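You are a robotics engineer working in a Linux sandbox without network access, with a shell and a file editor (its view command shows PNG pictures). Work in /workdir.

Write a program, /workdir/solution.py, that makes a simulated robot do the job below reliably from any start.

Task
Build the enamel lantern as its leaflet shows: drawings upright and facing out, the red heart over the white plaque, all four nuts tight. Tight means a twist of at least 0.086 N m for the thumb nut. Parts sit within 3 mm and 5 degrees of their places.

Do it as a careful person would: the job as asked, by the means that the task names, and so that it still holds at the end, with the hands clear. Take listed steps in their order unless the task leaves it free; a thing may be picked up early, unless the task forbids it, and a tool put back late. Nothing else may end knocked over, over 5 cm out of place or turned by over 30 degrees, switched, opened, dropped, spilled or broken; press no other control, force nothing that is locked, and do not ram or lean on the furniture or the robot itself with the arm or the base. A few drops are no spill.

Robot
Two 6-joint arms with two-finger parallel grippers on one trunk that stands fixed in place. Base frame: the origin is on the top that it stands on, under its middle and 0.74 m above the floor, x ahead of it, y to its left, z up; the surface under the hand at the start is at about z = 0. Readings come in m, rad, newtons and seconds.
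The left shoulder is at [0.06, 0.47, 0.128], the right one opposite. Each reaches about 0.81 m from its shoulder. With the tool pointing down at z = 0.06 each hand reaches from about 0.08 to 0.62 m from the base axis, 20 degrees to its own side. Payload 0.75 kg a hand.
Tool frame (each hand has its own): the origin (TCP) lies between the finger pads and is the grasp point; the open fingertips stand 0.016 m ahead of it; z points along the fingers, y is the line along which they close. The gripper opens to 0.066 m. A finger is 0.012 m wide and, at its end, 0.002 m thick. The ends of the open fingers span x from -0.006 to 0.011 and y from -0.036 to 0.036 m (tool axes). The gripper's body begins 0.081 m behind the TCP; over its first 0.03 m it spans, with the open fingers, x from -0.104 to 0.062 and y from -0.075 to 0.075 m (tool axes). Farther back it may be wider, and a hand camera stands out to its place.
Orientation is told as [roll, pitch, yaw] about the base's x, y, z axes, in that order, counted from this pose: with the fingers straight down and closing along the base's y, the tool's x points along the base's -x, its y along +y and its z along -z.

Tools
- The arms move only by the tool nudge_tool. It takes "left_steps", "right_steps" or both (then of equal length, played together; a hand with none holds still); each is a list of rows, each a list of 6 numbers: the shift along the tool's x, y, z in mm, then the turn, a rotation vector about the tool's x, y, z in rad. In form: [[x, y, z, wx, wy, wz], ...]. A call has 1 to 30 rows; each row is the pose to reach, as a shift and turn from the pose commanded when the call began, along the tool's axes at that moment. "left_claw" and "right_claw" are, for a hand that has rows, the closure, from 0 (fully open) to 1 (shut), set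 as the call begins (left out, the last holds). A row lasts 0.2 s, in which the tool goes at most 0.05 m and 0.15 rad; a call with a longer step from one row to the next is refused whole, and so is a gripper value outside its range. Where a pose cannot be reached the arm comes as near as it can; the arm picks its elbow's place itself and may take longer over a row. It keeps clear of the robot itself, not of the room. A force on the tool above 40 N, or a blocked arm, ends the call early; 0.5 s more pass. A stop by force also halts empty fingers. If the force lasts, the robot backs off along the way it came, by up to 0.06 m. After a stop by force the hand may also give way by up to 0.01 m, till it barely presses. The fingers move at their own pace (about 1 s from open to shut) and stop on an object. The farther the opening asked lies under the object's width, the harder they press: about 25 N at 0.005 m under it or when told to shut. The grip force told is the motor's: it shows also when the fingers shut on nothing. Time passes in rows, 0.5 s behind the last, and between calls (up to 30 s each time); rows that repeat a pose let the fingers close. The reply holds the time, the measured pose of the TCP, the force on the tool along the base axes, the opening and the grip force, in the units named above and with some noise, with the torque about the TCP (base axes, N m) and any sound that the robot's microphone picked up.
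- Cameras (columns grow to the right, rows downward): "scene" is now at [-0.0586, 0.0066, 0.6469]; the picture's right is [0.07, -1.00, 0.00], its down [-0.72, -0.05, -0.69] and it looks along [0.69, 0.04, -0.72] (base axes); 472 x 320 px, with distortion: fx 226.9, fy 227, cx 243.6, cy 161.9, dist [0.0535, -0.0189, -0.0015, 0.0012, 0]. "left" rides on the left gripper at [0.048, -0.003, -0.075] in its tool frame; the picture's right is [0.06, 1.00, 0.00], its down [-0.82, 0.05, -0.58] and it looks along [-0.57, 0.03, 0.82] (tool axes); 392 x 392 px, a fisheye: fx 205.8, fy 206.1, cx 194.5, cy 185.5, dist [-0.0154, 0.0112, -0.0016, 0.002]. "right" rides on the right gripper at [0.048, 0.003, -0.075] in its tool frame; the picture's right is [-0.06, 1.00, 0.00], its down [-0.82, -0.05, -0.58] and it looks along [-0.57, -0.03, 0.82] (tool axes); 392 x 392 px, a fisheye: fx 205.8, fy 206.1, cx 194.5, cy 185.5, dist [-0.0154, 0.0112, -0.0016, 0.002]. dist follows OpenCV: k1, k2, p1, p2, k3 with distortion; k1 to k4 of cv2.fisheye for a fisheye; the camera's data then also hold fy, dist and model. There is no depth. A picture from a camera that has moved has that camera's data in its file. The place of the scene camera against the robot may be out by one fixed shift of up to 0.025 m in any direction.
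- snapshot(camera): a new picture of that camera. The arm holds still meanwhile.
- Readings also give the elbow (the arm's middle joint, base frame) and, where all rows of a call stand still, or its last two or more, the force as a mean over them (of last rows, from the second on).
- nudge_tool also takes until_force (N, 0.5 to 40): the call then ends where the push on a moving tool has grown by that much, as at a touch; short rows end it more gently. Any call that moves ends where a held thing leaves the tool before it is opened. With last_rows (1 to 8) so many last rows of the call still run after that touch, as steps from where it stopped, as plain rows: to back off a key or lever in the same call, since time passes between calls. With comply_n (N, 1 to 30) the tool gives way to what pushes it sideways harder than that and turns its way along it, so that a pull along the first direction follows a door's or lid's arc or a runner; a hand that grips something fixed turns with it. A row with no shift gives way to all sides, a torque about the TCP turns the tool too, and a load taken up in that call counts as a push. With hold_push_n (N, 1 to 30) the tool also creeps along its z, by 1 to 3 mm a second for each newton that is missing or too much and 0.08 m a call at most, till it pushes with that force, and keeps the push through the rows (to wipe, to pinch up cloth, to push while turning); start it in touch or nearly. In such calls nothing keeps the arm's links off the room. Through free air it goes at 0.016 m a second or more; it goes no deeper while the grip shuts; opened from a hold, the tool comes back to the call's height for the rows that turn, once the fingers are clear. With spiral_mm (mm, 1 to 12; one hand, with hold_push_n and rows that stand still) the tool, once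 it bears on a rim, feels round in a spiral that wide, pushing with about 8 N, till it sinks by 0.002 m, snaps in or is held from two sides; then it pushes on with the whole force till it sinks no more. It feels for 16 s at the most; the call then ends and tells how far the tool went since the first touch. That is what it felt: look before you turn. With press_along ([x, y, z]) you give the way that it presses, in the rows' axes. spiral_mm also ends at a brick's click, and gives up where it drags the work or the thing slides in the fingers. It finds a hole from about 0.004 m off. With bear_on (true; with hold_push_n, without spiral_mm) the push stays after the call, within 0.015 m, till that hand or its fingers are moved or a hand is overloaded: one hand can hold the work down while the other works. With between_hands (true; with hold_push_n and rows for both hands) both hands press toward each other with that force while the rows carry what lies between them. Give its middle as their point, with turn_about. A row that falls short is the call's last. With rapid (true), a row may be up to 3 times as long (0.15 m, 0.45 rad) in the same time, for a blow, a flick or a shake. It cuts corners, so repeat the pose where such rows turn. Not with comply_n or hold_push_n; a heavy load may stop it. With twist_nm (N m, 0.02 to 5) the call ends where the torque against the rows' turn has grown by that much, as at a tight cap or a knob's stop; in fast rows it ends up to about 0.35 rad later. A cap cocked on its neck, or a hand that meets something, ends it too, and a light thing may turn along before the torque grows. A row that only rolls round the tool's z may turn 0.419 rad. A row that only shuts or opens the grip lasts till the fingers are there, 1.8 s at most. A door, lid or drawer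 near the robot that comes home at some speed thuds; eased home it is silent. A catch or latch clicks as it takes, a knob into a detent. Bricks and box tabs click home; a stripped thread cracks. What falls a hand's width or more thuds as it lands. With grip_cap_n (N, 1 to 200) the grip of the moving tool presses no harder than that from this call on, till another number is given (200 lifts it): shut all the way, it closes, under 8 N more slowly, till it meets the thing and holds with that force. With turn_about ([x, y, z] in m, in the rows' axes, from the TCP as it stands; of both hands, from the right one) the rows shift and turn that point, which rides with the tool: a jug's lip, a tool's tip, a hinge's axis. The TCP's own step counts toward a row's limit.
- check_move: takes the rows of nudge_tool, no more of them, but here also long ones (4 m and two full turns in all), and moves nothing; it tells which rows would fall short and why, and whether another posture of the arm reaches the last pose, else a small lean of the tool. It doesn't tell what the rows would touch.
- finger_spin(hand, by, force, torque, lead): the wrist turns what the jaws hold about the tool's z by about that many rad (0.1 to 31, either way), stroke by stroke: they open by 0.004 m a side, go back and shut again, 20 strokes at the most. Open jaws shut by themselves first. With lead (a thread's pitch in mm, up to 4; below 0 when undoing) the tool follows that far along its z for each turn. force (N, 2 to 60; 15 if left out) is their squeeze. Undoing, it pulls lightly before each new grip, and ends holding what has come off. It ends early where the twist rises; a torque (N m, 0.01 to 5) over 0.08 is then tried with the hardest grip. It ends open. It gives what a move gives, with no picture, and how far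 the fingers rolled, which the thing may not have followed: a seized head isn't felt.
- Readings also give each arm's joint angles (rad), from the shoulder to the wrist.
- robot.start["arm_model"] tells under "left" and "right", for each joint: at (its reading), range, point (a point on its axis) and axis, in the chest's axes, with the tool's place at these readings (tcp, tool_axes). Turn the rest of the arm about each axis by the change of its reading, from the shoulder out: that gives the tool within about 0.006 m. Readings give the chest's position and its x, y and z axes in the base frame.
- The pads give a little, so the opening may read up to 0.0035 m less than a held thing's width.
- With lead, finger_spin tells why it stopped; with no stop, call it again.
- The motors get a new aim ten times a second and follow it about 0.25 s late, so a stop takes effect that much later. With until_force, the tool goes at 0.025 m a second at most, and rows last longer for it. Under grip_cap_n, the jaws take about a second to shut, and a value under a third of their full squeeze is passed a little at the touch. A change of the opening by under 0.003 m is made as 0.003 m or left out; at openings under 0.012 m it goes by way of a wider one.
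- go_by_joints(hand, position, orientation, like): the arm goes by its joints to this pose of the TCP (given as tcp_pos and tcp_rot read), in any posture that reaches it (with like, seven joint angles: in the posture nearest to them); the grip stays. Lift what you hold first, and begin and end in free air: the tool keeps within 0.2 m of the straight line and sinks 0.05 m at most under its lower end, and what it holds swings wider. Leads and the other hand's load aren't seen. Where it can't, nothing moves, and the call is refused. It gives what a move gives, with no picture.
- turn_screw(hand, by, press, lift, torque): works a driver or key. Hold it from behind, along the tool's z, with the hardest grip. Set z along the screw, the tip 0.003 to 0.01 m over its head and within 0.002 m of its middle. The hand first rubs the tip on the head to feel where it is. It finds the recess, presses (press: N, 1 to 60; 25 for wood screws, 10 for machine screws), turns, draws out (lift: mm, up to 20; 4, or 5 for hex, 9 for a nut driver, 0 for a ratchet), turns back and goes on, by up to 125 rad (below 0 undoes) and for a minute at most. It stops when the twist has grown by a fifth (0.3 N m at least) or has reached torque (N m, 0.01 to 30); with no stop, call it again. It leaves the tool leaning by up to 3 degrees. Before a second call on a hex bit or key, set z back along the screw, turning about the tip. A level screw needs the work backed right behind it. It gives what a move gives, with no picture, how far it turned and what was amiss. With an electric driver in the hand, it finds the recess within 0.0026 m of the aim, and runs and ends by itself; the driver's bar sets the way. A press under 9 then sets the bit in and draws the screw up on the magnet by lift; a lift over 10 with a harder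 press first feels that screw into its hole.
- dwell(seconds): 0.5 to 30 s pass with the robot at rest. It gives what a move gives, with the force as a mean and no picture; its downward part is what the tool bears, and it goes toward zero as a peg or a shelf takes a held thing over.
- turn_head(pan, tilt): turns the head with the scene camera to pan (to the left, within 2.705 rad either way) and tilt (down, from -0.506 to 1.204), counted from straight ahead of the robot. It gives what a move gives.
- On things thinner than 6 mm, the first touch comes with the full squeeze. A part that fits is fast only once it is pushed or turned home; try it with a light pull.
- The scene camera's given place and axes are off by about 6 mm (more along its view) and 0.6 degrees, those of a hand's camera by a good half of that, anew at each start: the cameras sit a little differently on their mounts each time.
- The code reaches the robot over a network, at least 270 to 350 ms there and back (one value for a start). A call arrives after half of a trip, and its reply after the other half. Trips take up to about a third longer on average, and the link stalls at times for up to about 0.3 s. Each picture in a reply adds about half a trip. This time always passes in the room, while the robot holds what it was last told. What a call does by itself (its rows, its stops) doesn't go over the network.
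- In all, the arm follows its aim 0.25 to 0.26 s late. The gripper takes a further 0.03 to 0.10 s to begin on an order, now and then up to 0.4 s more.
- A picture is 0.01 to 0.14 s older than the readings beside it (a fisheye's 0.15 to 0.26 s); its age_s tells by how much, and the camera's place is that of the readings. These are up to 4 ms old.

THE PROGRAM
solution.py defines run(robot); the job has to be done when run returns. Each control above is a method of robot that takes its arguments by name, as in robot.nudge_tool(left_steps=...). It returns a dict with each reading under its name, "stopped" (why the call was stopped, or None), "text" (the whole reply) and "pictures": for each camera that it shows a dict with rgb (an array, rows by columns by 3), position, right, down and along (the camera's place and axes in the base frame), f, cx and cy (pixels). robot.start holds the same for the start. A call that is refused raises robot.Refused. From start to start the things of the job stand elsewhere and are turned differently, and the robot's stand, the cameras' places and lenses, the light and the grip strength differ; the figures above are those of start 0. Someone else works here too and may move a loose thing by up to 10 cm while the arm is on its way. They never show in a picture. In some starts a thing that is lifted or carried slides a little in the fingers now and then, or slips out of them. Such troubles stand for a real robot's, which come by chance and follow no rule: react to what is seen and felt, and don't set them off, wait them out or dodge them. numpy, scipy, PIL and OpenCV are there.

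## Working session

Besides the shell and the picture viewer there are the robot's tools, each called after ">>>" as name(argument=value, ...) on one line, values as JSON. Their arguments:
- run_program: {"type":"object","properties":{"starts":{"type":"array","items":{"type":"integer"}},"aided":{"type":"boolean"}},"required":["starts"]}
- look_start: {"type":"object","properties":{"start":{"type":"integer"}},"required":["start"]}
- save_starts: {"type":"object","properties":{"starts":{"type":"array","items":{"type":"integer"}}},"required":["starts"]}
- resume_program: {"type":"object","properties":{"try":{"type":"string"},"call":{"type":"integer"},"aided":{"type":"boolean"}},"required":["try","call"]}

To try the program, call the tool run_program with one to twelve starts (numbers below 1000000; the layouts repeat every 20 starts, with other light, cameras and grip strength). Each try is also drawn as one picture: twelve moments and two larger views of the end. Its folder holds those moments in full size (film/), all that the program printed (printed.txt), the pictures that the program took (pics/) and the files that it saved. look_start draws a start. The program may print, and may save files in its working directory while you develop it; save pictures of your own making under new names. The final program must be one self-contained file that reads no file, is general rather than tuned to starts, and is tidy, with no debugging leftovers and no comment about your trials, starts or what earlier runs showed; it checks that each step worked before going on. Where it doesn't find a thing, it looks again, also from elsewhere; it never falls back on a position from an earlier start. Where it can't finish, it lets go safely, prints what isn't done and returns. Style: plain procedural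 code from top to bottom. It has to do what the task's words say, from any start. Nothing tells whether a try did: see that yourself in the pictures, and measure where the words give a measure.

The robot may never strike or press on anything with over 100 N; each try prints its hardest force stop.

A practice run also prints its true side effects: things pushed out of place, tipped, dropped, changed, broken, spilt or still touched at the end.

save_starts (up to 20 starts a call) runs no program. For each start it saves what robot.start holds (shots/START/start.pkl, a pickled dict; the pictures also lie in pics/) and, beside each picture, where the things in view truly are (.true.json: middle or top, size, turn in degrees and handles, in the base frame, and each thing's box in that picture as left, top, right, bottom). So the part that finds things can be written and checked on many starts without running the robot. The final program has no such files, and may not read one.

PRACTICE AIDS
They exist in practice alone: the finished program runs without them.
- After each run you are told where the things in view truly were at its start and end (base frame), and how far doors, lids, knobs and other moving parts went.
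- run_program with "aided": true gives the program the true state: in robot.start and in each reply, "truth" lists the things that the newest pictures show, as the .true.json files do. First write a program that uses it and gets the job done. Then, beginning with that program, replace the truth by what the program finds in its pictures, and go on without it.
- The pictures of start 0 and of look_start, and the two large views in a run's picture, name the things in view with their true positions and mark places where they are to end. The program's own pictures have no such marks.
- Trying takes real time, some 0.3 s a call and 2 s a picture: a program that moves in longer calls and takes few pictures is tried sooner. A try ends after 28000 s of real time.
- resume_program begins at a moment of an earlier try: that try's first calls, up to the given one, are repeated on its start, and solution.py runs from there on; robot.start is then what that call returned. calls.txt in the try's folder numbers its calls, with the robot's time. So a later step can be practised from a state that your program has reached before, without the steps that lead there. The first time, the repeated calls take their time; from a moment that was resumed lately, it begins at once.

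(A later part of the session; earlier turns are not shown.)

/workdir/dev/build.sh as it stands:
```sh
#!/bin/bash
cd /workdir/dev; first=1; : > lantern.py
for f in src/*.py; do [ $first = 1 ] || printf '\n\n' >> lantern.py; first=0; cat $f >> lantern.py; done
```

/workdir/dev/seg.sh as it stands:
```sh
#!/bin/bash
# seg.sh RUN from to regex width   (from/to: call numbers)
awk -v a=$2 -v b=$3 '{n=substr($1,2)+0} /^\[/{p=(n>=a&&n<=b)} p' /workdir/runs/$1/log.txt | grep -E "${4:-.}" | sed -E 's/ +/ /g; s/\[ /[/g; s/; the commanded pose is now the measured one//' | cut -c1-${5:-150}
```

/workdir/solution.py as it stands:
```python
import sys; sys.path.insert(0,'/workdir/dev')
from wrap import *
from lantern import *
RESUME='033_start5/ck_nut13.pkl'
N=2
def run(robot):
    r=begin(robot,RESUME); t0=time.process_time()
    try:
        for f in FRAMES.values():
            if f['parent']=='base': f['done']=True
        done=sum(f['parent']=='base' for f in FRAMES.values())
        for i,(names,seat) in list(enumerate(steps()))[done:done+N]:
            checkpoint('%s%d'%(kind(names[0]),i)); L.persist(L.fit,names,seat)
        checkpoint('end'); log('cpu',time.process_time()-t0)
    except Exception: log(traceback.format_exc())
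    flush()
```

```bash
cd /workdir/dev; bash seg.sh 034_start5 600 2000 "pic|line_up|stroke|FAIL|dip|seen|NOT|DONE|!!|cpu|Trace" 200 | sed -E 's/([0-9]\.[0-9]{2})[0-9]{5,}/\1/g; s/ sd \[.*//; s/\[0\.[0-9]+, 0\.[0-9]+\], //g' | head -90
```

```text
[621 1505s] pic left nut3=0.86
[623 1508s] pic left nut3=0.84
[627 1518s] pic left nut3=0.90
[632 1534s] pic right lantern=0.62 nut3=0.73
[633 1534s] pic left lantern=0.49 nut3=0.79
[635 1538s] pic right lantern=0.62 nut3=0.67
[636 1538s] line_up nut 3 [-1. -3.3 -11. 1.4 1. -8.7]
[636 1538s] pic left lantern=0.52 nut3=0.80
[638 1544s] pic right lantern=0.60
[639 1544s] line_up nut 3 [1. -1. -0.3 -9.9 0.3 1.1]
[639 1544s] pic left lantern=0.54 nut3=0.78
[641 1550s] pic right lantern=0.63 nut3=0.68
[642 1550s] line_up nut 3 [-1.7 0.4 0.8 -0.5 -0.6 0.3]
[642 1550s] pic left lantern=0.56 nut3=0.78
[644 1555s] pic right lantern=0.63
[645 1555s] line_up nut 3 [-0.8 0.3 -0.6 -2.4 1.9 -1.7]
[645 1555s] pic left lantern=0.57 nut3=0.80
[646 1559s] dip l 5 at [275.6 46.3 127.9] miss [0.3 -1. 5.9] dq [-1.1 -9.1 -5.4 3.2 1.7 -1.4] F [-2.2 4.7 0. ] op 19.0
[646 1559s] dipped 0.56
[648 1563s] dip l 4 at [276.4 47.7 125.9] miss [-0.1 0.1 -6.2] dq [-0.6 11.3 2.4 1.6 -2.4 -3.7] F [0.6 -2. -4.5] op 18.7
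[649 1563s] pic right lantern=0.62 nut3=0.45
[650 1563s] seen True -1.60 [0.5 1.1 5.4 7.4 12.5 -586.1] base[-5.5 0.7 -1.2]([0.241, 0.003, 0.057], -88.0, 0) nut3[-4.5 1.2 0.2]([0.28, 0.046, 0.115], -1
[650 1563s] pic left lantern=0.51 nut3=0.85
[651 1567s] dip l 4 at [276.5 47.6 125.9] miss [0.2 -0.1 7.6] dq [-0.7 -12.6 -5.2 1.3 6. 1. ] F [1.4 -0.9 7.8] op 18.7
[654 1578s] stroke 4.79 None [-0.04, -0.02, 0.05]
[658 1586s] pic left lantern=0.60
[660 1590s] pic left lantern=0.62
[662 1598s] stroke 10.17 None [0.1, -0.02, 0.07]
[666 1606s] pic left lantern=0.62
[668 1614s] stroke 15.56 None [0.11, -0.02, 0.09]
[672 1622s] pic left lantern=0.58
[674 1626s] pic left lantern=0.61
[676 1634s] stroke 20.94 None [0.07, -0.02, 0.05]
[680 1642s] pic left lantern=0.61
[682 1649s] stroke 26.33 None [0.07, -0.01, 0.05]
[686 1656s] pic left lantern=0.62
[688 1665s] stroke 31.71 None [0.16, -0.04, 0.1]
[692 1673s] pic left lantern=0.60
[694 1682s] stroke 37.10 None [0.07, -0.18, 0.07]
[698 1690s] pic left lantern=0.59
[700 1695s] pic left lantern=0.63
[702 1699s] !! nudge_tool stopped in row 3 (left hand): the torque grew by the amount asked []
[702 1699s] stroke 37.70 stopped in row 3 (left hand): the torque grew by the amount asked [0.1, -0.04, -0.33]
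[705 1703s] pic left lantern=0.55
[707 1706s] pic left lantern=0.60
[709 1712s] !! nudge_tool stopped in row 3 (left hand): the torque grew by the amount asked []
[709 1712s] stroke 37.75 stopped in row 3 (left hand): the torque grew by the amount asked [0.11, -0.05, -0.23]
[712 1718s] DONE base[-4. -0.7 -1.4]([0.242, 0.007, 0.057], -87.0, 0) nut3[-4.2 -0.3 1.5]([0.281, 0.05, 0.11], -170.0, 0)
[715 1726s] pic left nut4=0.82
[717 1729s] pic left nut4=0.85
[721 1739s] pic left nut4=0.78
[726 1756s] pic right lantern=0.56 nut4=0.60
[727 1756s] pic left lantern=0.67 nut4=0.75
[729 1760s] pic right lantern=0.56 nut4=0.62
[730 1760s] line_up nut 4 [-5.5 0.8 -8.6 -1.2 20.7 0.3]
[730 1760s] pic left lantern=0.70 nut4=0.73
[732 1766s] pic right lantern=0.57 nut4=0.46
[733 1766s] line_up nut 4 [-0.1 -0.6 0.1 -3.2 -0.2 4.2]
[733 1766s] pic left lantern=0.73 nut4=0.78
[734 1770s] dip l 5 at [195.9 46.9 127.1] miss [0.6 -0.1 4.8] dq [1.1 -8.7 -3. -5.4 3.1 2.1] F [-1.5 5.2 -0.2] op 18.7
[734 1770s] dipped -0.61
[736 1774s] dip l 4 at [197. 46.7 127.3] miss [0.4 0.5 -5.8] dq [0.6 12.9 0.4 -4. 1.4 1.3] F [0.8 -3.1 -5.6] op 18.7
[737 1774s] pic right lantern=0.58 nut4=0.59
[738 1774s] seen True -0.97 [0.4 0.8 6. 12. 2.9 -587.8] base[-4.4 -0.2 -1.4]([0.243, 0.007, 0.057], -87.0, 0) nut4[-7.7 82.5 5.7]([0.204, -0.036, 0.11], -
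[738 1774s] pic left lantern=0.59 nut4=0.67
[739 1779s] dip l 4 at [197.1 47. 127. ] miss [0.2 0.2 7.3] dq [0.1 -15.2 -1.3 -1.6 2.9 -0.6] F [-0.8 2.6 4.7] op 18.7
[742 1791s] stroke 4.79 None [-0.07, 0.04, 0.11]
[746 1799s] pic left lantern=0.66
[748 1803s] pic left lantern=0.70
[750 1813s] stroke 10.16 None [-0.05, 0.08, 0.04]
[754 1820s] pic left lantern=0.70
[756 1830s] stroke 15.55 None [-0.02, 0.09, 0.07]
[760 1837s] pic left lantern=0.70
[762 1845s] stroke 20.93 None [-0.14, 0.08, 0.06]
[766 1852s] pic left lantern=0.71
[768 1862s] stroke 26.32 None [-0.15, 0.03, 0.07]
[772 1869s] pic left lantern=0.72
[774 1874s] pic left lantern=0.68
[776 1878s] pic left lantern=0.69
[778 1887s] stroke 31.69 None [-0.08, 0.06, 0.06]
[782 1895s] pic left lantern=0.67
[784 1904s] stroke 37.07 None [-0.04, 0.02, 0.05]
[788 1912s] pic left lantern=0.74
[790 1916s] !! nudge_tool stopped in row 3 (left hand): the torque grew by the amount asked []
[790 1916s] stroke 37.49 stopped in row 3 (left hand): the torque grew by the amount asked [0.07, 0.09, -0.26]
[793 1920s] pic left lantern=0.54
[795 1925s] pic left lantern=0.55
[797 1928s] pic left lantern=0.58
[799 1933s] pic left lantern=0.57
[801 1937s] !! nudge_tool stopped in row 3 (left hand): the torque grew by the amount asked []
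```

```bash
cd /workdir; ls; ls dev; wc -l dev/src/*.py; cat dev/final.sh; cat dev/sol_full.py
```

```text
dev
log.txt
pics
runs
shots
solution.py
start0
tmp
__pycache__
arm1.py
arm2.py
arm3.py
build.sh
col1.py
core.py
dbg.py
ed.py
final.sh
fing1.py
fing2.py
fing3.py
fit2.py
fitshape.py
fric1.py
fric2.py
fric3.py
fric4.py
fric5.py
fric6.py
fric7.py
fric8.py
geo1.py
geo2.py
geo3.py
geo4.py
kin.py
lantern.py
lantern_033.py
lg.sh
lib0.py
mont.py
nut1.py
nutdips.py
ov.py
ovc.py
ovp.py
plot.py
rep4.py
seg.sh
slips.py
sol_full.py
sol_steps.py
src
src_031
src_033
stat.py
t_all.py
t_c.py
t_cup.py
t_f2.py
t_find.py
t_lant.py
t_lv.py
t_m.py
t_plan.py
t_re.py
t_sag.py
t_seq.py
t_slack.py
t_tilt.py
t_tone.py
t_tr.py
t_view.py
t_x.py
vis0.py
wrap.py
  228 dev/src/a_geometry.py
   82 dev/src/b_kit.py
  101 dev/src/c_filter.py
  228 dev/src/d_seeing.py
  240 dev/src/e_arms.py
   66 dev/src/f_survey.py
  369 dev/src/g_handling.py
  152 dev/src/z_run.py
 1466 total
#!/bin/bash
# writes the self-contained program
cd /workdir/dev; bash build.sh; grep -vE '^\s*log\(' lantern.py > /workdir/solution.py; python -m pyflakes /workdir/solution.py 2>/dev/null; python -c "import ast;ast.parse(open('/workdir/solution.py').read())"; grep -n 'log(' /workdir/solution.py | grep -v np.log; wc -l /workdir/solution.py
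import sys; sys.path.insert(0,'/workdir/dev')
from wrap import *
def run(robot):
    r=Proxy(robot); G['truth']=robot.start.get('truth'); t0=time.process_time(); w0=time.time()
    persist=L.persist; count=[0]
    def logged(step,*a):
        if a: checkpoint('%s%d'%(L.kind(a[0][0]),count[0])); count[0]+=1; log('wall %.0f'%(time.time()-w0))
        return persist(step,*a)
    L.persist=logged
    try: L.run(r)
    except Exception: log(traceback.format_exc()); print(traceback.format_exc())
    checkpoint('end'); log('cpu',time.process_time()-t0,'wall',time.time()-w0)
```

```bash
cd /workdir/dev; cat src/z_run.py
```

```text
# ---------------------------------------------------------------- the job

def steps():
    """The leaflet's steps: which parts may serve, and their seat on the base."""
    return [(["cup"], pose((0, 0, RECESS_FLOOR * MM))), (["light"], pose((0, 0, (RECESS_FLOOR + 1) * MM))),
            *[(POSTS, pose((x * MM, y * MM, POCKET_FLOOR * MM))) for x, y in CORNERS],
            *[([name], upright(0, 0, (POST_TOP - 70) * MM, side * np.pi / 2) @ pose((-PITCH * MM, 0, 0)))
              for name, side in (("yellow", 1), ("red", 0), ("blue", -1), ("green", 2))],
            (["frame"], pose((0, 0, POST_TOP * MM))),
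            *[(NUTS, pose((x * MM, y * MM, FRAME_TOP * MM))) for x, y in CORNERS],
            (["dome"], pose((0, 0, (FRAME_TOP - 6) * MM)))]


def lift_clear(hand):
    rise(hand, np.clip(0.14 - where(hand)[2, 3], 0.015, 0.1), 0.02)


def draw_base_near():
    """Slides the base toward the robot's middle if a seat is too far for its hand. It is held between its edge and its recess."""
    middle = where("base")[:2, 3]
    left, right = [ARMS[hand]["points"][0, :2] for hand in HANDS]
    if norm(middle - left) < 0.55 and norm(middle + [0, PITCH * MM] - right) < 0.572:
        return
    way = np.array([0.26, -0.01]) - middle
    grip = grip_on("base", np.pi / 2, 0)
    hand = min(HANDS, key=lambda hand: effort(hand, "base", where("base") @ grip, 0.11))
    come_down("base", hand, grip)
    close_on("base", hand, grip)
    before = where(hand)
    glide(hand, pose((*unit(way) * min(norm(way), 0.052), 0)) @ before, pace=0.004, learn=False)
    follow(hand, [ARMS[hand]["q"]], learn=False)
    FRAMES["base"]["local"] = pose(difference(where(hand), before)[:3] * [1, 1, 0]) @ FRAMES["base"]["local"]
    fade("base", 1, MOVED)
    set_opening(hand, jaws_for("base"))
    rise(hand, 0.03, 0.006)
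    look_at(hand, "base")
    lift_clear(hand)


def shared_spots(name):
    """Level places that both hands reach, the roomiest first. The board's edges are left out."""
    poses, spots = {other: M for other, M in all_poses().items() if other != name}, []
    for x, y in product(np.arange(0.09, 0.35, 0.01), np.arange(-0.1, 0.11, 0.01)):
        along = carry(inverse(STATE["board"]), (x, y, 0))[0]
        stretch = max(norm(arm["points"][0, :2] - [x, y]) for arm in ARMS.values())
        if stretch < 0.565 and along < 0.12 and abs(along + 0.112) > 0.025:
            room = min(clearance(np.array([[x, y, 0.1]]), poses), 3 * clearance(np.array([[x, y, 0.03]]), poses) - 0.01)
            spots.append((room - 0.1 * stretch, pose((x, y, 0.006 if along > -0.112 else 0.001))))
    return [M for _, M in sorted(spots, key=lambda item: -item[0])]


def pass_over(name, seat):
    """Moves a part to where the hand that reaches its seat can take it."""
    for spot in shared_spots(name)[:40:4] if kind(name) in (*ROUND, "post") else ():
        first = plan(name, where(name), spot, 0.04, (0.35, -0.35))
        if first and plan(name, spot, where("base") @ seat, approach_height(name, seat)):
            hand, grip, turn = first
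            log("plan pass", name, hand, spot[:3, 3] * 1000)
            pick(name, hand, grip)
            set_down(hand, spot @ turn)
            look_at(hand, name)
            return lift_clear(hand)
    raise RuntimeError("no hand can take the %s to its seat" % kind(name))


def clear_hands(keep):
    """Lifts both hands out of the way. With keep, a hand keeps a part that is bound for its seat; else it puts it back."""
    for hand in sorted(HANDS, key=lambda hand: not ARMS[hand].get("watching")):
        arm = ARMS[hand]
        if arm["held"]:
            rise(hand, max(0.125 - where(arm["held"])[2, 3], 0.005))
        if arm["held"] and not (keep and arm["held"] in SEATS):
            set_down(hand, FRAMES[arm["held"]]["taken"])
        if not arm["held"]:
            set_opening(hand, min(arm["opening"] + 0.01, OPEN))
            if not arm.get("watching"):
                lift_clear(hand)
        park(hand)
        if arm["held"]:
            see_held(picture(hand), hand)


def fetch(names, seat):
    """Takes up one of these parts with the hand and the grip that suit the seat. Returns its name."""
    free = [name for name in names if name in loose_parts()]
    if not any(map(known, free)):
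        look_for(free[:1])
    found = sorted(filter(known, free), key=lambda name: where(name)[1, 3] * (1 if name in NUTS else -1))
    name = found[STATE["attempt"] // 2 % len(found)]
    SEATS.pop(name, None)
    for _ in range(2):
        route = plan(name, where(name), where("base") @ seat, approach_height(name, seat))
        if route:
            hand, grip, turn = route
            SEATS[name] = seat @ turn
            if name in NUTS:
                SEATS[name] = SEATS[name] @ upright(0, 0, 0, WIND + roll_angle(hand, reach(hand, seat_of(name) @ grip)))
            log("plan", name, hand, difference(where(name) @ grip, pose(R=DOWN)) * 1000)
            pick(name, hand, grip)
            return name
        pass_over(name, seat)
    raise RuntimeError("no hand can take the %s to its seat" % kind(name))


def fit(names, seat):
    """Fits one of these parts to the seat, or goes on with the one that was begun."""
    begun = [name for name in names if name not in loose_parts() and not FRAMES[name].get("done")]
    name = begun[0] if begun else fetch(names, seat)
    hand = FRAMES[name]["hand"]
    if fitted(name):
        travel(hand, raised(where(name) @ ARMS[hand]["grip"], 0.03), jaws_for(name))
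    else:
        enter(hand)
    (screw_down if name in NUTS else lower)(hand, name)
    lift_clear(hand)
    FRAMES[name]["done"] = True
    log("DONE", [name])


def persist(step, *arguments):
    """Does a step. Where something goes wrong, it clears the hands, looks round and tries again."""
    for attempt in range(7):
        STATE["attempt"] = attempt
        try:
            if attempt:
                clear_hands(keep=attempt % 3)
                look_for(["base"])
            return step(*arguments)
        except (RuntimeError, STATE["robot"].Refused) as trouble:
            print(trouble)
            log("FAIL", trouble)
    raise RuntimeError("giving up")


def run(robot):
    set_up(robot)
    to_do = steps()
    try:
        survey()
        persist(draw_base_near)
        while to_do:
            persist(fit, *to_do[0])
            to_do.pop(0)
    except (RuntimeError, robot.Refused) as trouble:
        print(trouble)
    for _ in range(2):
        try:
            clear_hands(keep=False)
            break
        except (RuntimeError, robot.Refused) as trouble:
            print(trouble)
    print("Not done: " + ", ".join(kind(names[0]) for names, _ in to_do) if to_do else "The lantern is built.")
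```

```bash
cd /workdir/dev; cat src/g_handling.py
```

```text
# ---------------------------------------------------------------- taking a part

STILL = [0.05, 0.05, 0, 0, 0, 0.5]
MOVED = [4, 4, 0, 0, 0, 50]
SHOVED = [10, 10, 0, 0, 0, 70]
TIPPED = [4, 4, 2, 70, 70, 0]
LIFTED = [0.5, 0.5, 2.5, 15, 15, 10]
CREEP = [0.1, 0.02, 0.1, 0.7, 3, 0.7]
SLIP = [2, 0.05, 2, 2, 80, 2]
SLIDE = [2, 0.05, 2, 2, 10, 2]


def grip_on(name, turn, lean):
    """The tool's pose in the part's frame."""
    return upright(0, 0, 0, turn) @ tool_pose(*np.array(GRIPS[kind(name)]["at"]) * MM, 0, lean) @ pose(-PADS)


def jaws_for(name):
    return min((GRIPS[kind(name)]["width"] + (22 if name in ENAMELS else 16)) * MM, OPEN)


def effort(hand, name, tool, height):
    """What it costs to have the tool at this pose and to come down to it from that height: infinite if it cannot be."""
    out = tool[:2, 3] - ARMS[hand]["points"][0, :2]
    top = joints_for(hand, pose((*0.005 * unit(out), height)) @ tool)
    if top is None or joints_for(hand, tool, top) is None:
        return np.inf
    poses = {other: M for other, M in all_poses().items() if other not in (name, "cradle")}
    room = min(clearance(carry(raised(tool, h), hand_points(jaws_for(name))), poses) for h in (0, 0.015, 0.03))
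    strain = 0.15 * abs(top[5]) + 0.3 * abs(top[3]) + max(0.7 - top[2], 0) + 4 * max(norm(out) - 0.5, 0)
    return np.inf if room < 0.0015 else strain + 150 * max(0.008 - room, 0)


def approach_height(name, seat):
    return max(GRIPS[kind(name)]["mouth"] + 20, ROD_TOP + 12 - seat[2, 3] / MM) * MM


def plan(name, start, goal, height, more_leans=()):
    """The best hand and grip for taking a part from one pose to another, and by what angle to turn the second for them; or None."""
    rules, best, least = GRIPS[kind(name)], None, np.inf
    turns = np.array([-0.5, 0.5]) * np.pi if name in ENAMELS else np.arange(rules["turns"]) * 2 * np.pi / rules["turns"]
    for hand in HANDS:
        for rank, lean in enumerate(rules["leans"] + more_leans):
            if least < 0.5 * rank:
                continue
            take = np.array([effort(hand, name, start @ grip_on(name, turn, lean), 0.045) for turn in turns])
            if np.isinf(take.min()):
                continue
            give = np.array([effort(hand, name, goal @ grip_on(name, turn, lean), height) for turn in turns])
            a, b = [(take + give).argmin()] * 2 if name in ENAMELS else (take.argmin(), give.argmin())
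            if take[a] + give[b] + 0.5 * rank < least:
                least = take[a] + give[b] + 0.5 * rank
                best = hand, grip_on(name, turns[a], lean), upright(0, 0, 0, turns[b] - turns[a])
    return best


def look_at(hand, name):
    if follow_up(picture(hand), [name], name, STILL, TIPPED if name == "dome" else MOVED) < FAINT:
        raise RuntimeError("the %s is not where it was" % kind(name))


def come_down(name, hand, grip):
    """Brings the open hand over a part, looking at it on the way.

    A panel is all edge from above, so it is looked at from the front and then from a little beside its plane.
    """
    park(OTHER[hand])
    travel(hand, raised(where(name) @ (pose((-0.015, 0, 0)) @ grip_on(name, 0, 0.15) if name in ENAMELS else grip), 0.045), OPEN)
    look_at(hand, name)
    if name in ENAMELS:
        travel(hand, raised(where(name) @ pose((-0.024, 0, 0)) @ grip, 0.045), OPEN)
        follow_up(picture(hand), [name], name, STILL, MOVED)
    glide(hand, raised(where(name) @ grip, 0.032 if name in ENAMELS else 0.022), **{hand + "_claw": 1 - jaws_for(name) / OPEN})
    if name not in ENAMELS:
        look_at(hand, name)


def close_on(name, hand, grip):
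    rules = GRIPS[kind(name)]
    glide(hand, where(name) @ grip, pace=0.005)
    for _ in range(3):
        miss = difference(where(hand), where(name) @ grip)[:3]
        if miss[2] > 0.007:
            raise RuntimeError("the fingers came down on something beside the " + kind(name))
        if norm(miss) > 0.0016:
            settle(hand, where(name) @ grip)
    set_opening(hand, 0, rules["squeeze"])
    if abs(ARMS[hand]["opening"] / MM - rules["width"] + 1.5) > 3.5:
        raise RuntimeError("the grip on the %s is not right" % kind(name))


def take(name, hand, grip):
    """Grips a part. The pads centre it and square it up; along them it stays as it was."""
    close_on(name, hand, grip)
    held = inverse(where(hand)) @ where(name)
    attach(hand + " grip", hand, pose(PADS), [0.7, 0.2, 0.7, 6, 15, 6])
    attach(name, hand + " grip", pose(-PADS) @ shifted(held, difference(inverse(grip), held) * [0, 1, 0, 1, 0, 1]), np.zeros(6))
    FRAMES[name].update(solids=SHAPES[kind(name)], hand=hand)
    ARMS[hand].update(held=name, grip=grip)


def see_held(pic, hand):
    """Measures where a part now sits in the fingers. Returns how well it was seen.

    A panel in its own hand's picture, and the cup against the dark base, show too little for telling that they have slid.
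    """
    name = ARMS[hand]["held"]
    if name in ENAMELS and pic["lens"] == hand + " lens":
        measure(pic, name)
        return 0.0
    dark = name == "cup" and norm(where(name)[:2, 3] - where("base")[:2, 3]) < 0.06
    return follow_up(pic, [name], hand + " grip", CREEP, CREEP if dark else SLIDE if name in NUTS else SLIP)


def pick(name, hand, grip):
    come_down(name, hand, grip)
    take(name, hand, grip)
    FRAMES[name].update(taken=where(name), turned=0.0)
    rise(hand, 0.045, 0.006)
    if name not in ENAMELS:
        see_held(picture(hand), hand)


def bring(hand, goal):
    """The tool's pose that has the held part at the goal."""
    return goal @ inverse(where(ARMS[hand]["held"])) @ where(hand)


def let_go(hand, parent, local, spread):
    """Opens the fingers on a part that now rests on its parent, and lifts the hand off it."""
    name = ARMS[hand]["held"]
    set_opening(hand, min(jaws_for(name), ARMS[hand]["opening"] + 0.012))
    attach(name, parent, local, spread)
    ARMS[hand]["held"] = None
    rise(hand, 0.025, 0.006)


def set_down(hand, spot):
    """Stands the held part on the board or the table."""
    travel(hand, bring(hand, raised(spot, 0.04)))
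    see_held(picture(hand), hand)
    glide(hand, bring(hand, raised(spot, 0.012)))
    settle(hand, bring(hand, raised(spot, 0.012)))
    glide(hand, bring(hand, raised(spot, -0.002)), pace=0.003, learn=False)
    let_go(hand, None, where(ARMS[hand]["held"]), [1, 1, 1, 0, 0, 10])


# ---------------------------------------------------------------- fitting a part

WIND, FIRST_TURN, LEAST_TURNING = 2.7, 0.6, 30
RUNNING_TWIST, PROOF_TWIST = 0.06, 0.1


def seat_of(name):
    """Where a part belongs. A panel's seat follows the two posts whose grooves take it, the dome's the frame."""
    M = where("base") @ SEATS[name]
    if name == "dome":
        M[:2, 3] = where("frame")[:2, 3]
    if name not in ENAMELS:
        return M
    shifts = []
    for end in carry(M, [(0, -0.034, 0.07), (0, 0.034, 0.07)]):
        post = min(POSTS, key=lambda post: norm(where(post)[:2, 3] - end[:2]))
        shifts.append((carry(where(post) @ inverse(seat_of(post)), end) - end) @ M[:3, :3])
    return M @ upright(*np.mean(shifts, 0)[:2], 0, (shifts[0][0] - shifts[1][0]) / 0.068)


def off_seat(name):
    return difference(where(name), seat_of(name))


def viewpoints(hand):
    """Poses from which the other hand sees the held part from the side, clear of this hand; the best first."""
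    name, other = ARMS[hand]["held"], OTHER[hand]
    mouth = raised(seat_of(name), GRIPS[kind(name)]["mouth"] * MM)
    low = bring(hand, raised(mouth, -0.012))
    ways = [ARMS[hand]["q"]] + [reach(hand, low @ upright(0, 0, 0, turn), ARMS[hand]["q"]) for turn in {0, FIRST_TURN * (name in NUTS)}]
    body, bones = [cKDTree(np.vstack(points)) for points in zip(*[arm_points(hand, q, 0.03) for q in ways])]
    poses, found = all_poses(), []
    for yaw, lean, far in product(np.arange(-2.1, 0.1, 0.26) * ARMS[other]["side"], (0.75, 0.95), (0.16, 0.18, 0.2, 0.23, 0.26)):
        M = tool_pose(0, 0, 0, yaw, lean)
        M[:3, 3] = mouth[:3, 3] - carry(M @ FRAMES[other + " mount"]["local"], (0, -0.15 * far, far))
        q = joints_for(other, M)
        if q is None:
            continue
        points, middle = arm_points(other, q, OPEN)
        gaps = [tree.query(P)[0].min() - girth for tree, P, girth in ((body, points, 0), (bones, points, 0.04), (body, middle, 0.04), (bones, middle, 0.08))]
        if min(gaps) > 0.035 and clearance(points, poses) > 0.02 and clearance(middle, poses) > 0.06:
            best_way = where(hand)[:2, 1 if name in ENAMELS else 0]
            askew = np.arccos(abs(best_way @ [np.cos(yaw), np.sin(yaw)])) * (name in (*ENAMELS, *NUTS))
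            found.append((max(askew, 0.3) ** 2 + 8 * far + 0.2 * abs(q[3]), M))
    return [M for _, M in sorted(found, key=lambda item: item[0])]


def watch(hand):
    """Brings the other hand's camera to where it sees the held part from the side."""
    for view in viewpoints(hand)[:1]:
        ARMS[OTHER[hand]]["watching"] = True
        travel(OTHER[hand], view, OPEN)


def see_lantern(pic, much=MOVED):
    """Measures the lantern so far. Returns how well it was seen."""
    tops = [name for name in ["frame", *NUTS] if fitted(name)] or [name for name in POSTS if fitted(name)]
    return follow_up(pic, ["base", *tops], "base", STILL, much, DIM if tops else CLEAR)


def sight(hand):
    """Measures the lantern so far and the held part in new pictures. Tells whether both were seen."""
    name, lantern, part = ARMS[hand]["held"], 0.0, 0.0
    for camera in [OTHER[hand]] * ARMS[OTHER[hand]].get("watching", False) + [hand]:
        pic = picture(camera)
        lantern = max(lantern, see_lantern(pic))
        part = max(part, see_held(pic, hand))
    if part < FAINT and ARMS[hand]["opening"] < 0.00015:
        lose(hand)
    hidden = name == "frame" and not ARMS[OTHER[hand]].get("watching")
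    return (hidden or lantern > DIM) and part > (DIM if name == "cup" else FAINT)


def line_up(hand, height):
    """Holds the part at this height, looking and correcting until a dip would take it into its seat. Tells whether it got so far."""
    name = ARMS[hand]["held"]
    rules = GRIPS[kind(name)]
    for tries in range(12):
        if not sight(hand):
            return False
        slant = dip_way(hand, name)[0] * [1, 1, 0, 0, 0, 0] * (height - rules["mouth"] * MM)
        goal = shifted(raised(seat_of(name), height), -slant)
        miss = difference(goal, where(name))
        log("line_up", name, miss * 1000, "sd", np.sqrt(np.diag(relative(name, "base") @ STATE["cov"] @ relative(name, "base").T)) * 1000)
        aside = norm(miss[:2]) + abs(miss[5]) * SHAPES[kind(name)][0]["half"][1] * (kind(name) not in ROUND)
        if max(aside / (0.6 * rules["play"] * MM), abs(miss[2]) / 0.0025, norm(miss[3:5]) / 0.02) < 1 + 0.2 * tries and miss[2] < 0.0025:
            return True
        settle(hand, bring(hand, goal))
    return False


def gone_in(hand):
    """Looks at a part that was dipped. Tells whether it has sunk into its seat."""
    name = ARMS[hand]["held"]
    rules = GRIPS[kind(name)]
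    seen = sight(hand)
    log("seen", seen, off_seat(name)[2] * 1000 - rules["mouth"], off_seat(name) * 1000, [name])
    return seen and off_seat(name)[2] < (rules["mouth"] - rules["sinks"]) * MM


def caught(hand):
    """Gives a nut that was dipped part of a turn and a light pull. Tells whether the lantern came along; if not, the turn is undone."""
    name = ARMS[hand]["held"]
    roll(hand, FIRST_TURN)
    dip(hand, name, -0.006)
    memory = remember()
    fade("base", 1, LIFTED)
    holds = sight(hand) and off_seat(name)[2] < (GRIPS["nut"]["mouth"] + 1.2) * MM
    log("seen", holds, off_seat(name)[2] * 1000 - 7, off_seat(name) * 1000, [name], difference(where("base"), STATE["board"]) * 1000)
    recall(memory)
    if holds:
        attach(name, "base", SEATS[name] @ pose((0, 0, 0.005)), [0.2, 0.2, 1, 0, 0, 0])
        ARMS[hand]["held"] = None
        dip(hand, name, 0.0075)
    else:
        roll(hand, -FIRST_TURN - 0.15)
    return holds


def enter(hand):
    """Lines the held part up over its seat and dips it, again and again until it is seen to have gone in."""
    name = ARMS[hand]["held"]
    rules, high = GRIPS[kind(name)], approach_height(name, SEATS[name])
    mouth, sinks = rules["mouth"] * MM, rules["sinks"] * MM
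    travel(hand, bring(hand, raised(seat_of(name), high)))
    if name in (*ENAMELS, "frame", *NUTS, "dome"):
        watch(hand)
    for _ in range(5):
        if sight(hand):
            glide(hand, bring(hand, raised(seat_of(name), mouth + 0.014)), pace=0.015)
            if line_up(hand, mouth + 0.0035):
                dip(hand, name, off_seat(name)[2] - mouth + sinks + 0.0047)
                log("dipped", (off_seat(name)[2] - mouth) * 1000)
                if caught(hand) if name in NUTS else gone_in(hand):
                    return park(OTHER[hand])
                log("NOT IN")
        rise(hand, high - RANDOM.uniform(0, 0.006) - off_seat(name)[2], 0.01)
    raise RuntimeError("the %s would not enter its seat" % kind(name))


def seated(hand, name):
    """Looks at a part that was let go of. Tells whether it is down in its seat."""
    pic, spread = picture(hand), [0.5, 0.5, 0.1, 3, 3, 30 if name in POSTS else 5]
    attach(name, "base", SEATS[name], spread)
    see_lantern(pic)
    score = follow_up(pic, [name], name, np.zeros(6), [1, 1, 0, 0, 0, 0] if name == "cup" else [1, 1, 3, 30, 30, 30])
    miss = off_seat(name)
    log("placed", miss * 1000, score)
    if score > CLEAR and (miss[2] > 0.003 or norm(miss[3:5]) > 0.08 or name == "cup" and norm(miss[:2]) > 0.0022):
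        return False
    attach(name, "base", SEATS[name], spread)
    measure(pic, name)
    return True


def lower(hand, name):
    """Takes a part that has entered its seat all the way down. If it hangs, it is rocked and tried again."""
    if not ARMS[hand]["held"]:
        take(name, hand, ARMS[hand]["grip"])
    for tries in range(4):
        while off_seat(name)[2] > 0.011:
            aim = max(off_seat(name)[2] - 0.025, 0.008)
            glide(hand, bring(hand, raised(seat_of(name), aim)), pace=0.005)
            log("down", off_seat(name) * 1000)
            if off_seat(name)[2] > aim + 0.004:
                break
        height = max(off_seat(name)[2] - 0.013, -0.002)
        for turn in (0.08, -0.08, 0) if tries else (0,):
            glide(hand, bring(hand, raised(seat_of(name), height) @ upright(0, 0, 0, turn * (name in POSTS))), pace=0.002, learn=False)
        log("home", off_seat(name) * 1000)
        if off_seat(name)[2] > 0.008:
            sight(hand)
            continue
        grip = inverse(where(name)) @ where(hand)
        let_go(hand, "base", SEATS[name], np.zeros(6))
        if seated(hand, name):
            return
        take(name, hand, grip)
    raise RuntimeError("the %s would not go down" % kind(name))


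def centre_on(hand, name):
    """Sets the open hand upright on a nut's rod, with the fingertips just above the frame."""
    fade(name, 1, [0, 0, 0.8, 0, 0, 0])
    for _ in range(4):
        score = see_lantern(picture(hand))
        if score < DIM:
            raise RuntimeError("the lantern is not where it was")
        goal = tool_pose(*carry(seat_of(name), (0, 0, 0.0185)), heading(where(hand) @ pose(R=DOWN)))
        miss = difference(goal, where(hand))
        log("centre", miss * 1000, "nut", off_seat(name)[:3] * 1000, score)
        if norm(miss[:2]) < 0.0018 and abs(miss[2]) < 0.0013 and norm(miss[3:]) < 0.025:
            return
        settle(hand, goal)


def screw_down(hand, name):
    """Runs a nut down in strokes of nearly a turn until the twist rises, then proves it with a new grip and a slow turn."""
    arm, nut, home = ARMS[hand], FRAMES[name], False
    for _ in range(14):
        if arm["opening"] > 0.024:
            roll(hand, (0 if home else -WIND) - roll_angle(hand, arm["q"]))
            centre_on(hand, name)
            set_opening(hand, 0)
        if not 0.015 < arm["opening"] < 0.024:
            raise RuntimeError("the grip on the nut is not right")
        before = roll_angle(hand, arm["q"])
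        if home:
            stopped = roll(hand, 0.5, step=0.03, twist_nm=PROOF_TWIST)
        else:
            stopped = roll(hand, WIND - before, twist_nm=RUNNING_TWIST)
        nut["turned"] += roll_angle(hand, arm["q"]) - before
        rose = "torque" in str(stopped)
        log("stroke", nut["turned"], stopped, STATE["reading"][hand + "_ft_torque"])
        follow(hand, [arm["q"]], learn=False)
        set_opening(hand, OPEN if stopped else jaws_for(name))
        if home and rose and nut["turned"] > LEAST_TURNING:
            return
        home = rose
        if stopped:
            centre_on(hand, name)
    raise RuntimeError("the nut would not tighten")
```

```bash
cd /workdir/dev; cat src/e_arms.py
```

```text
# ---------------------------------------------------------------- moving the arms

JOINTS = [0, 1, 3, 4, 5, 6]
SHOULDER = np.eye(6)[1]
DOWN = np.diag([-1.0, 1, -1])
OPEN = 0.066
FRICTION = np.array([5, 10, 5, 2, 1.5, 3]) * MM
BACK_OFF = np.array([12, -16, -16, -16, 20, 16]) * MM
SLACK = np.array([0.4] * 3 + [1.5] * 3)
ROLL_SLACK = np.array([0, 0, 0, 1.5, 1.5, 0])


def read_pose(reading, hand):
    return pose(reading[hand + "_tcp_pos"], Rotation.from_euler("xyz", reading[hand + "_tcp_rot"]).as_matrix() @ DOWN)


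def take_reading(reading):
    STATE["reading"] = reading
    for hand, arm in ARMS.items():
        q = np.array(reading[hand + "_joint angles"])[JOINTS]
        exact = solve(forward, hand, read_pose(reading, hand), q)
        q = q if exact is None or np.abs(exact - q).max() > 0.05 else exact
        kept = np.exp(-norm(q - arm.get("q", q)) / 0.8 - min(20 * norm(q - arm.get("q", q)), 0.2))
        fade(hand, kept, (SLACK + ROLL_SLACK * abs(q[5])) * np.sqrt(1 - kept ** 2))
        arm.update(q=q, opening=reading[hand + "_opening"])


def set_up(robot):
    start = robot.start
    FRAMES.clear()
    STATE.update(robot=robot, mean=np.zeros(0), cov=np.zeros((0, 0)))
    attach("trunk", None, np.eye(4), np.zeros(6))
    attach("scene mount", None, np.eye(4), [12, 12, 12, 8, 8, 8])
    chest = from_axes(start["chest position"], start["chest axes"])
    for hand, side in zip(HANDS, (1, -1)):
        model = start["arm_model"][hand]
        ARMS[hand] = dict(axes=unit(np.array(model["axis"])[JOINTS]) @ chest[:3, :3].T,
                          points=carry(chest, np.array(model["point"])[JOINTS]), at=np.array(model["at"])[JOINTS],
                          range=np.array(model["range"])[JOINTS], tool=chest @ from_axes(model["tcp"], model["tool_axes"]),
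                          slot=reserve([15, 10, 10, 50, 40, 60, 15, 15, 5, 5, 4, 6, 6]), side=side, aim=read_pose(start, hand),
                          lag=np.c_[np.zeros(6), FRICTION], lag_cov=np.eye(2) * (FRICTION / 3)[:, None, None] ** 2, held=None)
        attach(hand, None, np.eye(4), SLACK)
        axes = [(0.05996 * side, 0.9982, 0), (-0.8167, 0.04912 * side, -0.57494), (-0.57391, 0.03438 * side, 0.8182)]
        attach(hand + " mount", hand, from_axes((0.048, -0.00288 * side, -0.075), axes), [3.5, 3.5, 3.5, 5, 5, 5])
    take_reading(start)


def lose(hand):
    name, ARMS[hand]["held"] = ARMS[hand]["held"], None
    FRAMES[name].update(parent=None, solids=[])
    raise RuntimeError("the %s is no longer in the %s hand" % (kind(name), hand))


def play(hand, aims, **options):
    """Runs the tool through these aims, which are poses as the motors read them. Tells whether nothing stopped it."""
    arm = ARMS[hand]
    rows = [arm["aim"]]
    for M in aims:
        start, step = rows[-1], difference(M, rows[-1])
        n = int(max(norm(step[:3]) / 0.048, norm(step[3:]) / 0.13)) + 1
        rows += [shifted(start, step * k / n) for k in range(1, n + 1)]
    for i in range(1, len(rows), 20):
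        steps = [(difference(inverse(arm["aim"]) @ M, np.eye(4)) * [1000, 1000, 1000, 1, 1, 1]).tolist() for M in rows[i:i + 20]]
        reading = STATE["robot"].nudge_tool(**{hand + "_steps": steps}, **options)
        take_reading(reading)
        arm["aim"] = rows[i:i + 20][-1]
        stopped = reading["stopped"] or any("out of reach" in key for key in reading)
        if stopped:
            arm["aim"] = read_pose(reading, hand)
        if arm["held"] and ("left the tool" in str(stopped) or arm["opening"] / MM < GRIPS[kind(arm["held"])]["width"] - 8):
            lose(hand)
        if stopped:
            return False
    return True


def follow(hand, path, learn=True, rest=True, **options):
    """Takes the joints along a path. Each is aimed past it by its sag and its friction, which are learnt in free air.

    With rest, the aim goes back to the middle of the friction band at the end, so that the joints do not creep on.
    """
    arm = ARMS[hand]
    start, path = arm["q"], np.array(path)
    ways = np.clip(np.diff(np.vstack([start, path]), axis=0) / 2e-4, -1, 1)
    aims = list(path + arm["lag"][:, 0] + arm["lag"][:, 1] * ways)
    aims += [aims[-1], aims[-1], path[-1] + arm["lag"][:, 0]] if rest else []
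    done = play(hand, [forward(hand, q)[0] for q in aims], **options)
    moved = min(norm(path[-1] - start), 0.6) + 0.01
    arm["lag_cov"] += np.diag([0.015 ** 2, 0.001 ** 2]) * moved ** 1.5
    for j in np.flatnonzero(np.abs(ways[-1]) == 1) if done and learn and rest else ():
        shared = arm["lag_cov"][j] @ [1, ways[-1, j]]
        gain = shared / (shared @ [1, ways[-1, j]] + 0.0025 ** 2)
        arm["lag"][j] += gain * np.clip(path[-1, j] - arm["q"][j], -0.025, 0.025)
        arm["lag_cov"][j] -= np.outer(gain, shared)
    return done


def joints_for(hand, goal, near=None):
    """Joint angles that truly bring the tool to the goal, or None where they would come too near their limits."""
    arm = ARMS[hand]
    if near is None:
        out = goal[:2, 3] - 0.2 * goal[:2, 2] - arm["points"][0, :2]
        bearing = np.arctan2(out[1], out[0])
        near = np.array([-arm["side"] * bearing, 0.3, 1.2, 0, 1.4, arm["side"] * wrapped(heading(goal @ pose(R=DOWN)) - bearing)])
    error = STATE["mean"][FRAMES[hand]["slot"]]
    q = solve(true_forward, hand, goal @ inverse(pose(error[:3], rot(error[3:]))), near)
    low, high = arm["range"].T + [[0.1, 0.1, 0.37, 0.1, 2.0, 0.08], [-0.08] * 6]
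    return q if q is not None and (low < q).all() and (q < high).all() else None


def reach(hand, goal, near=None):
    q = joints_for(hand, goal, near)
    if q is None:
        raise RuntimeError("the %s hand cannot reach %s" % (hand, goal[:3, 3].round(3)))
    return q


def glide(hand, goal, pace=0.008, **options):
    """Moves the tool along a straight line, at most this far in a row and more slowly at both ends."""
    start, path = where(hand), [ARMS[hand]["q"]]
    step = difference(goal, start)
    n = int(1.5 * max(norm(step[:3]) / pace, norm(step[3:]) / 0.1)) + 1
    for t in ease(np.arange(1, n + 1) / n):
        path.append(reach(hand, shifted(start, step * t), path[-1]))
    return follow(hand, path[1:], **options)


def settle(hand, goal):
    """Backs every joint off, which lifts the tool, and eases it in at the goal: joints that stick cannot make small steps."""
    q = reach(hand, goal, ARMS[hand]["q"])
    follow(hand, [q + BACK_OFF * share for share in (0.7, 1, 0.8, 0.6, 0.45, 0.3, 0.2, 0.12, 0.06, 0.02, 0)])


def dip_way(hand, name):
    """How a held part moves, for each metre down, and how far the shoulder turns for that."""
    way = at_point(forward(hand, ARMS[hand]["q"])[1], where(name)[:3, 3])[:, 1]
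    return -way / way[2], -1 / way[2]


def dip(hand, name, depth):
    """Lowers a held part by the shoulder alone, so that the other joints stay stuck where they are."""
    turn = SHOULDER * dip_way(hand, name)[1] * depth
    follow(hand, [ARMS[hand]["q"] + turn * t for t in np.linspace(0, 1, int(abs(depth) / 0.002) + 2)[1:]], learn=False)


def roll(hand, angle, step=0.4, wait=0, **options):
    """Turns the tool about its own axis, after some rows at rest for the fingers. Returns why it was stopped, if it was."""
    arm, n = ARMS[hand], int(abs(angle) / step) + 1
    rows = [[0, 0, 0, 0, 0, float(angle * max(k, 0) / n)] for k in range(1 - wait, n + 1)]
    reading = STATE["robot"].nudge_tool(**{hand + "_steps": rows}, **options)
    take_reading(reading)
    arm["aim"] = read_pose(reading, hand) if reading["stopped"] else arm["aim"] @ upright(0, 0, 0, angle)
    return reading["stopped"]


def roll_angle(hand, q):
    """The last joint's angle, counted in the sense that tightens a nut."""
    M, J = forward(hand, q)
    return q[5] * np.sign(J[3:, 5] @ M[:3, 2])


def set_opening(hand, opening, squeeze=200):
    closure = float(np.clip(1 - opening / OPEN, 0, 1))
    play(hand, [ARMS[hand]["aim"]] * 5, grip_cap_n=squeeze, **{hand + "_claw": closure})


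def hand_points(opening):
    """Points on the hand's fingers, camera and body, in the tool's axes."""
    fingers = np.array([a + (b - a) * t for piece in np.array(FINGER_PIECES) for i, a in enumerate(piece) for b in piece[:i]
                        for t in np.linspace(0, 1, int(norm(b - a) / 8) + 2)]) + [0, opening / MM / 2, 0]
    rail, back, camera = np.mgrid[-38:33:7, -75:76:7.5, -111:-80:30], np.mgrid[-104:-38:7, -28:29:7, -111:-85:25], np.mgrid[35:66:6, -18:19:6, -68:-67]
    return np.vstack([fingers, fingers * [1, -1, 1]] + [grid.reshape(3, -1).T for grid in (rail, back, camera)]) * MM


def arm_points(hand, q, opening):
    """Points on the hand, and on the middle line of the wrist and the forearm."""
    M, J = forward(hand, q)
    elbow, wrist = [np.linalg.lstsq(np.vstack([np.cross(np.eye(3), J[3:, j]).T for j in pair]), J[:3, pair].T.ravel(), rcond=None)[0]
                    for pair in ([2, 3], [4, 5])]
    return carry(M, hand_points(opening)), np.vstack([np.linspace(carry(M, (0, 0, -0.11)), wrist, 8), np.linspace(wrist, elbow, 16)])


def clearance(points, poses):
    """The least distance from these points to the table and to the parts at these poses."""
    least = points[:, 2].min()
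    for name, M in poses.items():
        near = carry(inverse(M), points[norm(points[:, :2] - M[:2, 3]) < 0.13])
        least = min([least] + [distance(solid, near).min() for solid in FRAMES[name]["solids"] if len(near)])
    return least


def moving_points(hand, opening):
    """Points on the hand and on the underside of what it holds, in the tool's axes."""
    points, name = [hand_points(opening)], ARMS[hand]["held"]
    for solid in FRAMES[name]["solids"] if name else ():
        grid = solid["middle"] + solid["half"] * np.mgrid[-1:1:9j, -1:1:9j, -1:0].reshape(3, -1).T
        points.append(carry(inverse(where(hand)) @ where(name), np.vstack([solid["edges"][:, :3], grid[distance(solid, grid) < 0.001]])))
    return np.vstack(points)


def travel(hand, goal, opening=None, **options):
    """Swings the arm to the goal, lifted by the shoulder where the hand or what it holds needs the room."""
    arm = ARMS[hand]
    start, end = arm["q"], reach(hand, goal)
    poses = {name: M for name, M in all_poses().items() if name != arm["held"]}
    points = moving_points(hand, max(arm["opening"], opening or 0))
    ends = [(M[:3, 3], 0.8 * clearance(carry(M, points), poses)) for M in (where(hand), goal)]
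    n = int(1.5 * np.abs((end - start) * [0.5, 0.5, 0.4, 0.35, 0.35, 0.33]).max() / 0.045) + 2
    rows, between = np.arange(-12, n + 13), np.arange(1, 4 * n) / 4
    path, need = [start + np.outer(ease(t / n), end - start) for t in (rows, between)], np.zeros(len(between))
    for i, q in enumerate(path[1]):
        room = min([0.028] + [gap + 0.3 * norm(true_forward(hand, q)[0][:3, 3] - place) for place, gap in ends])
        while need[i] < 0.55 and clearance(carry(true_forward(hand, q - need[i] * SHOULDER)[0], points), poses) < room:
            need[i] += 0.02
    lift = np.maximum(need - 0.05 * np.maximum(np.abs(between - rows[:, None]) - 1, 0), 0).max(1)
    keep = np.r_[lift[:13] > 0, np.ones(n, bool), lift[n + 12:-1] > 0]
    if opening:
        options[hand + "_claw"] = 1 - opening / OPEN
    if not follow(hand, (path[0] - lift[:, None] * SHOULDER)[keep], **options):
        raise RuntimeError("the %s arm was stopped on its way" % hand)


def rise(hand, height, pace=0.008):
    """Lifts the tool straight up, or by the shoulder alone where the arm is too stretched for that."""
    if all(joints_for(hand, raised(where(hand), h), ARMS[hand]["q"]) is not None for h in (0, height)):
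        glide(hand, raised(where(hand), height), pace)
    else:
        dip(hand, hand, -height)


def tool_pose(x, y, z, yaw=0.0, lean=0.0):
    """The tool pointing down and turned by yaw; with lean, its camera's side is the lower one."""
    return pose((x, y, z), rot((0, 0, yaw)) @ rot((0, -lean, 0)) @ DOWN)


def park(hand):
    x, y, _ = ARMS[hand]["points"][0]
    ARMS[hand]["watching"] = False
    if norm(where(hand)[:2, 3] - [x + 0.25, y]) > 0.03:
        travel(hand, tool_pose(x + 0.25, y, 0.26), rest=False)
```

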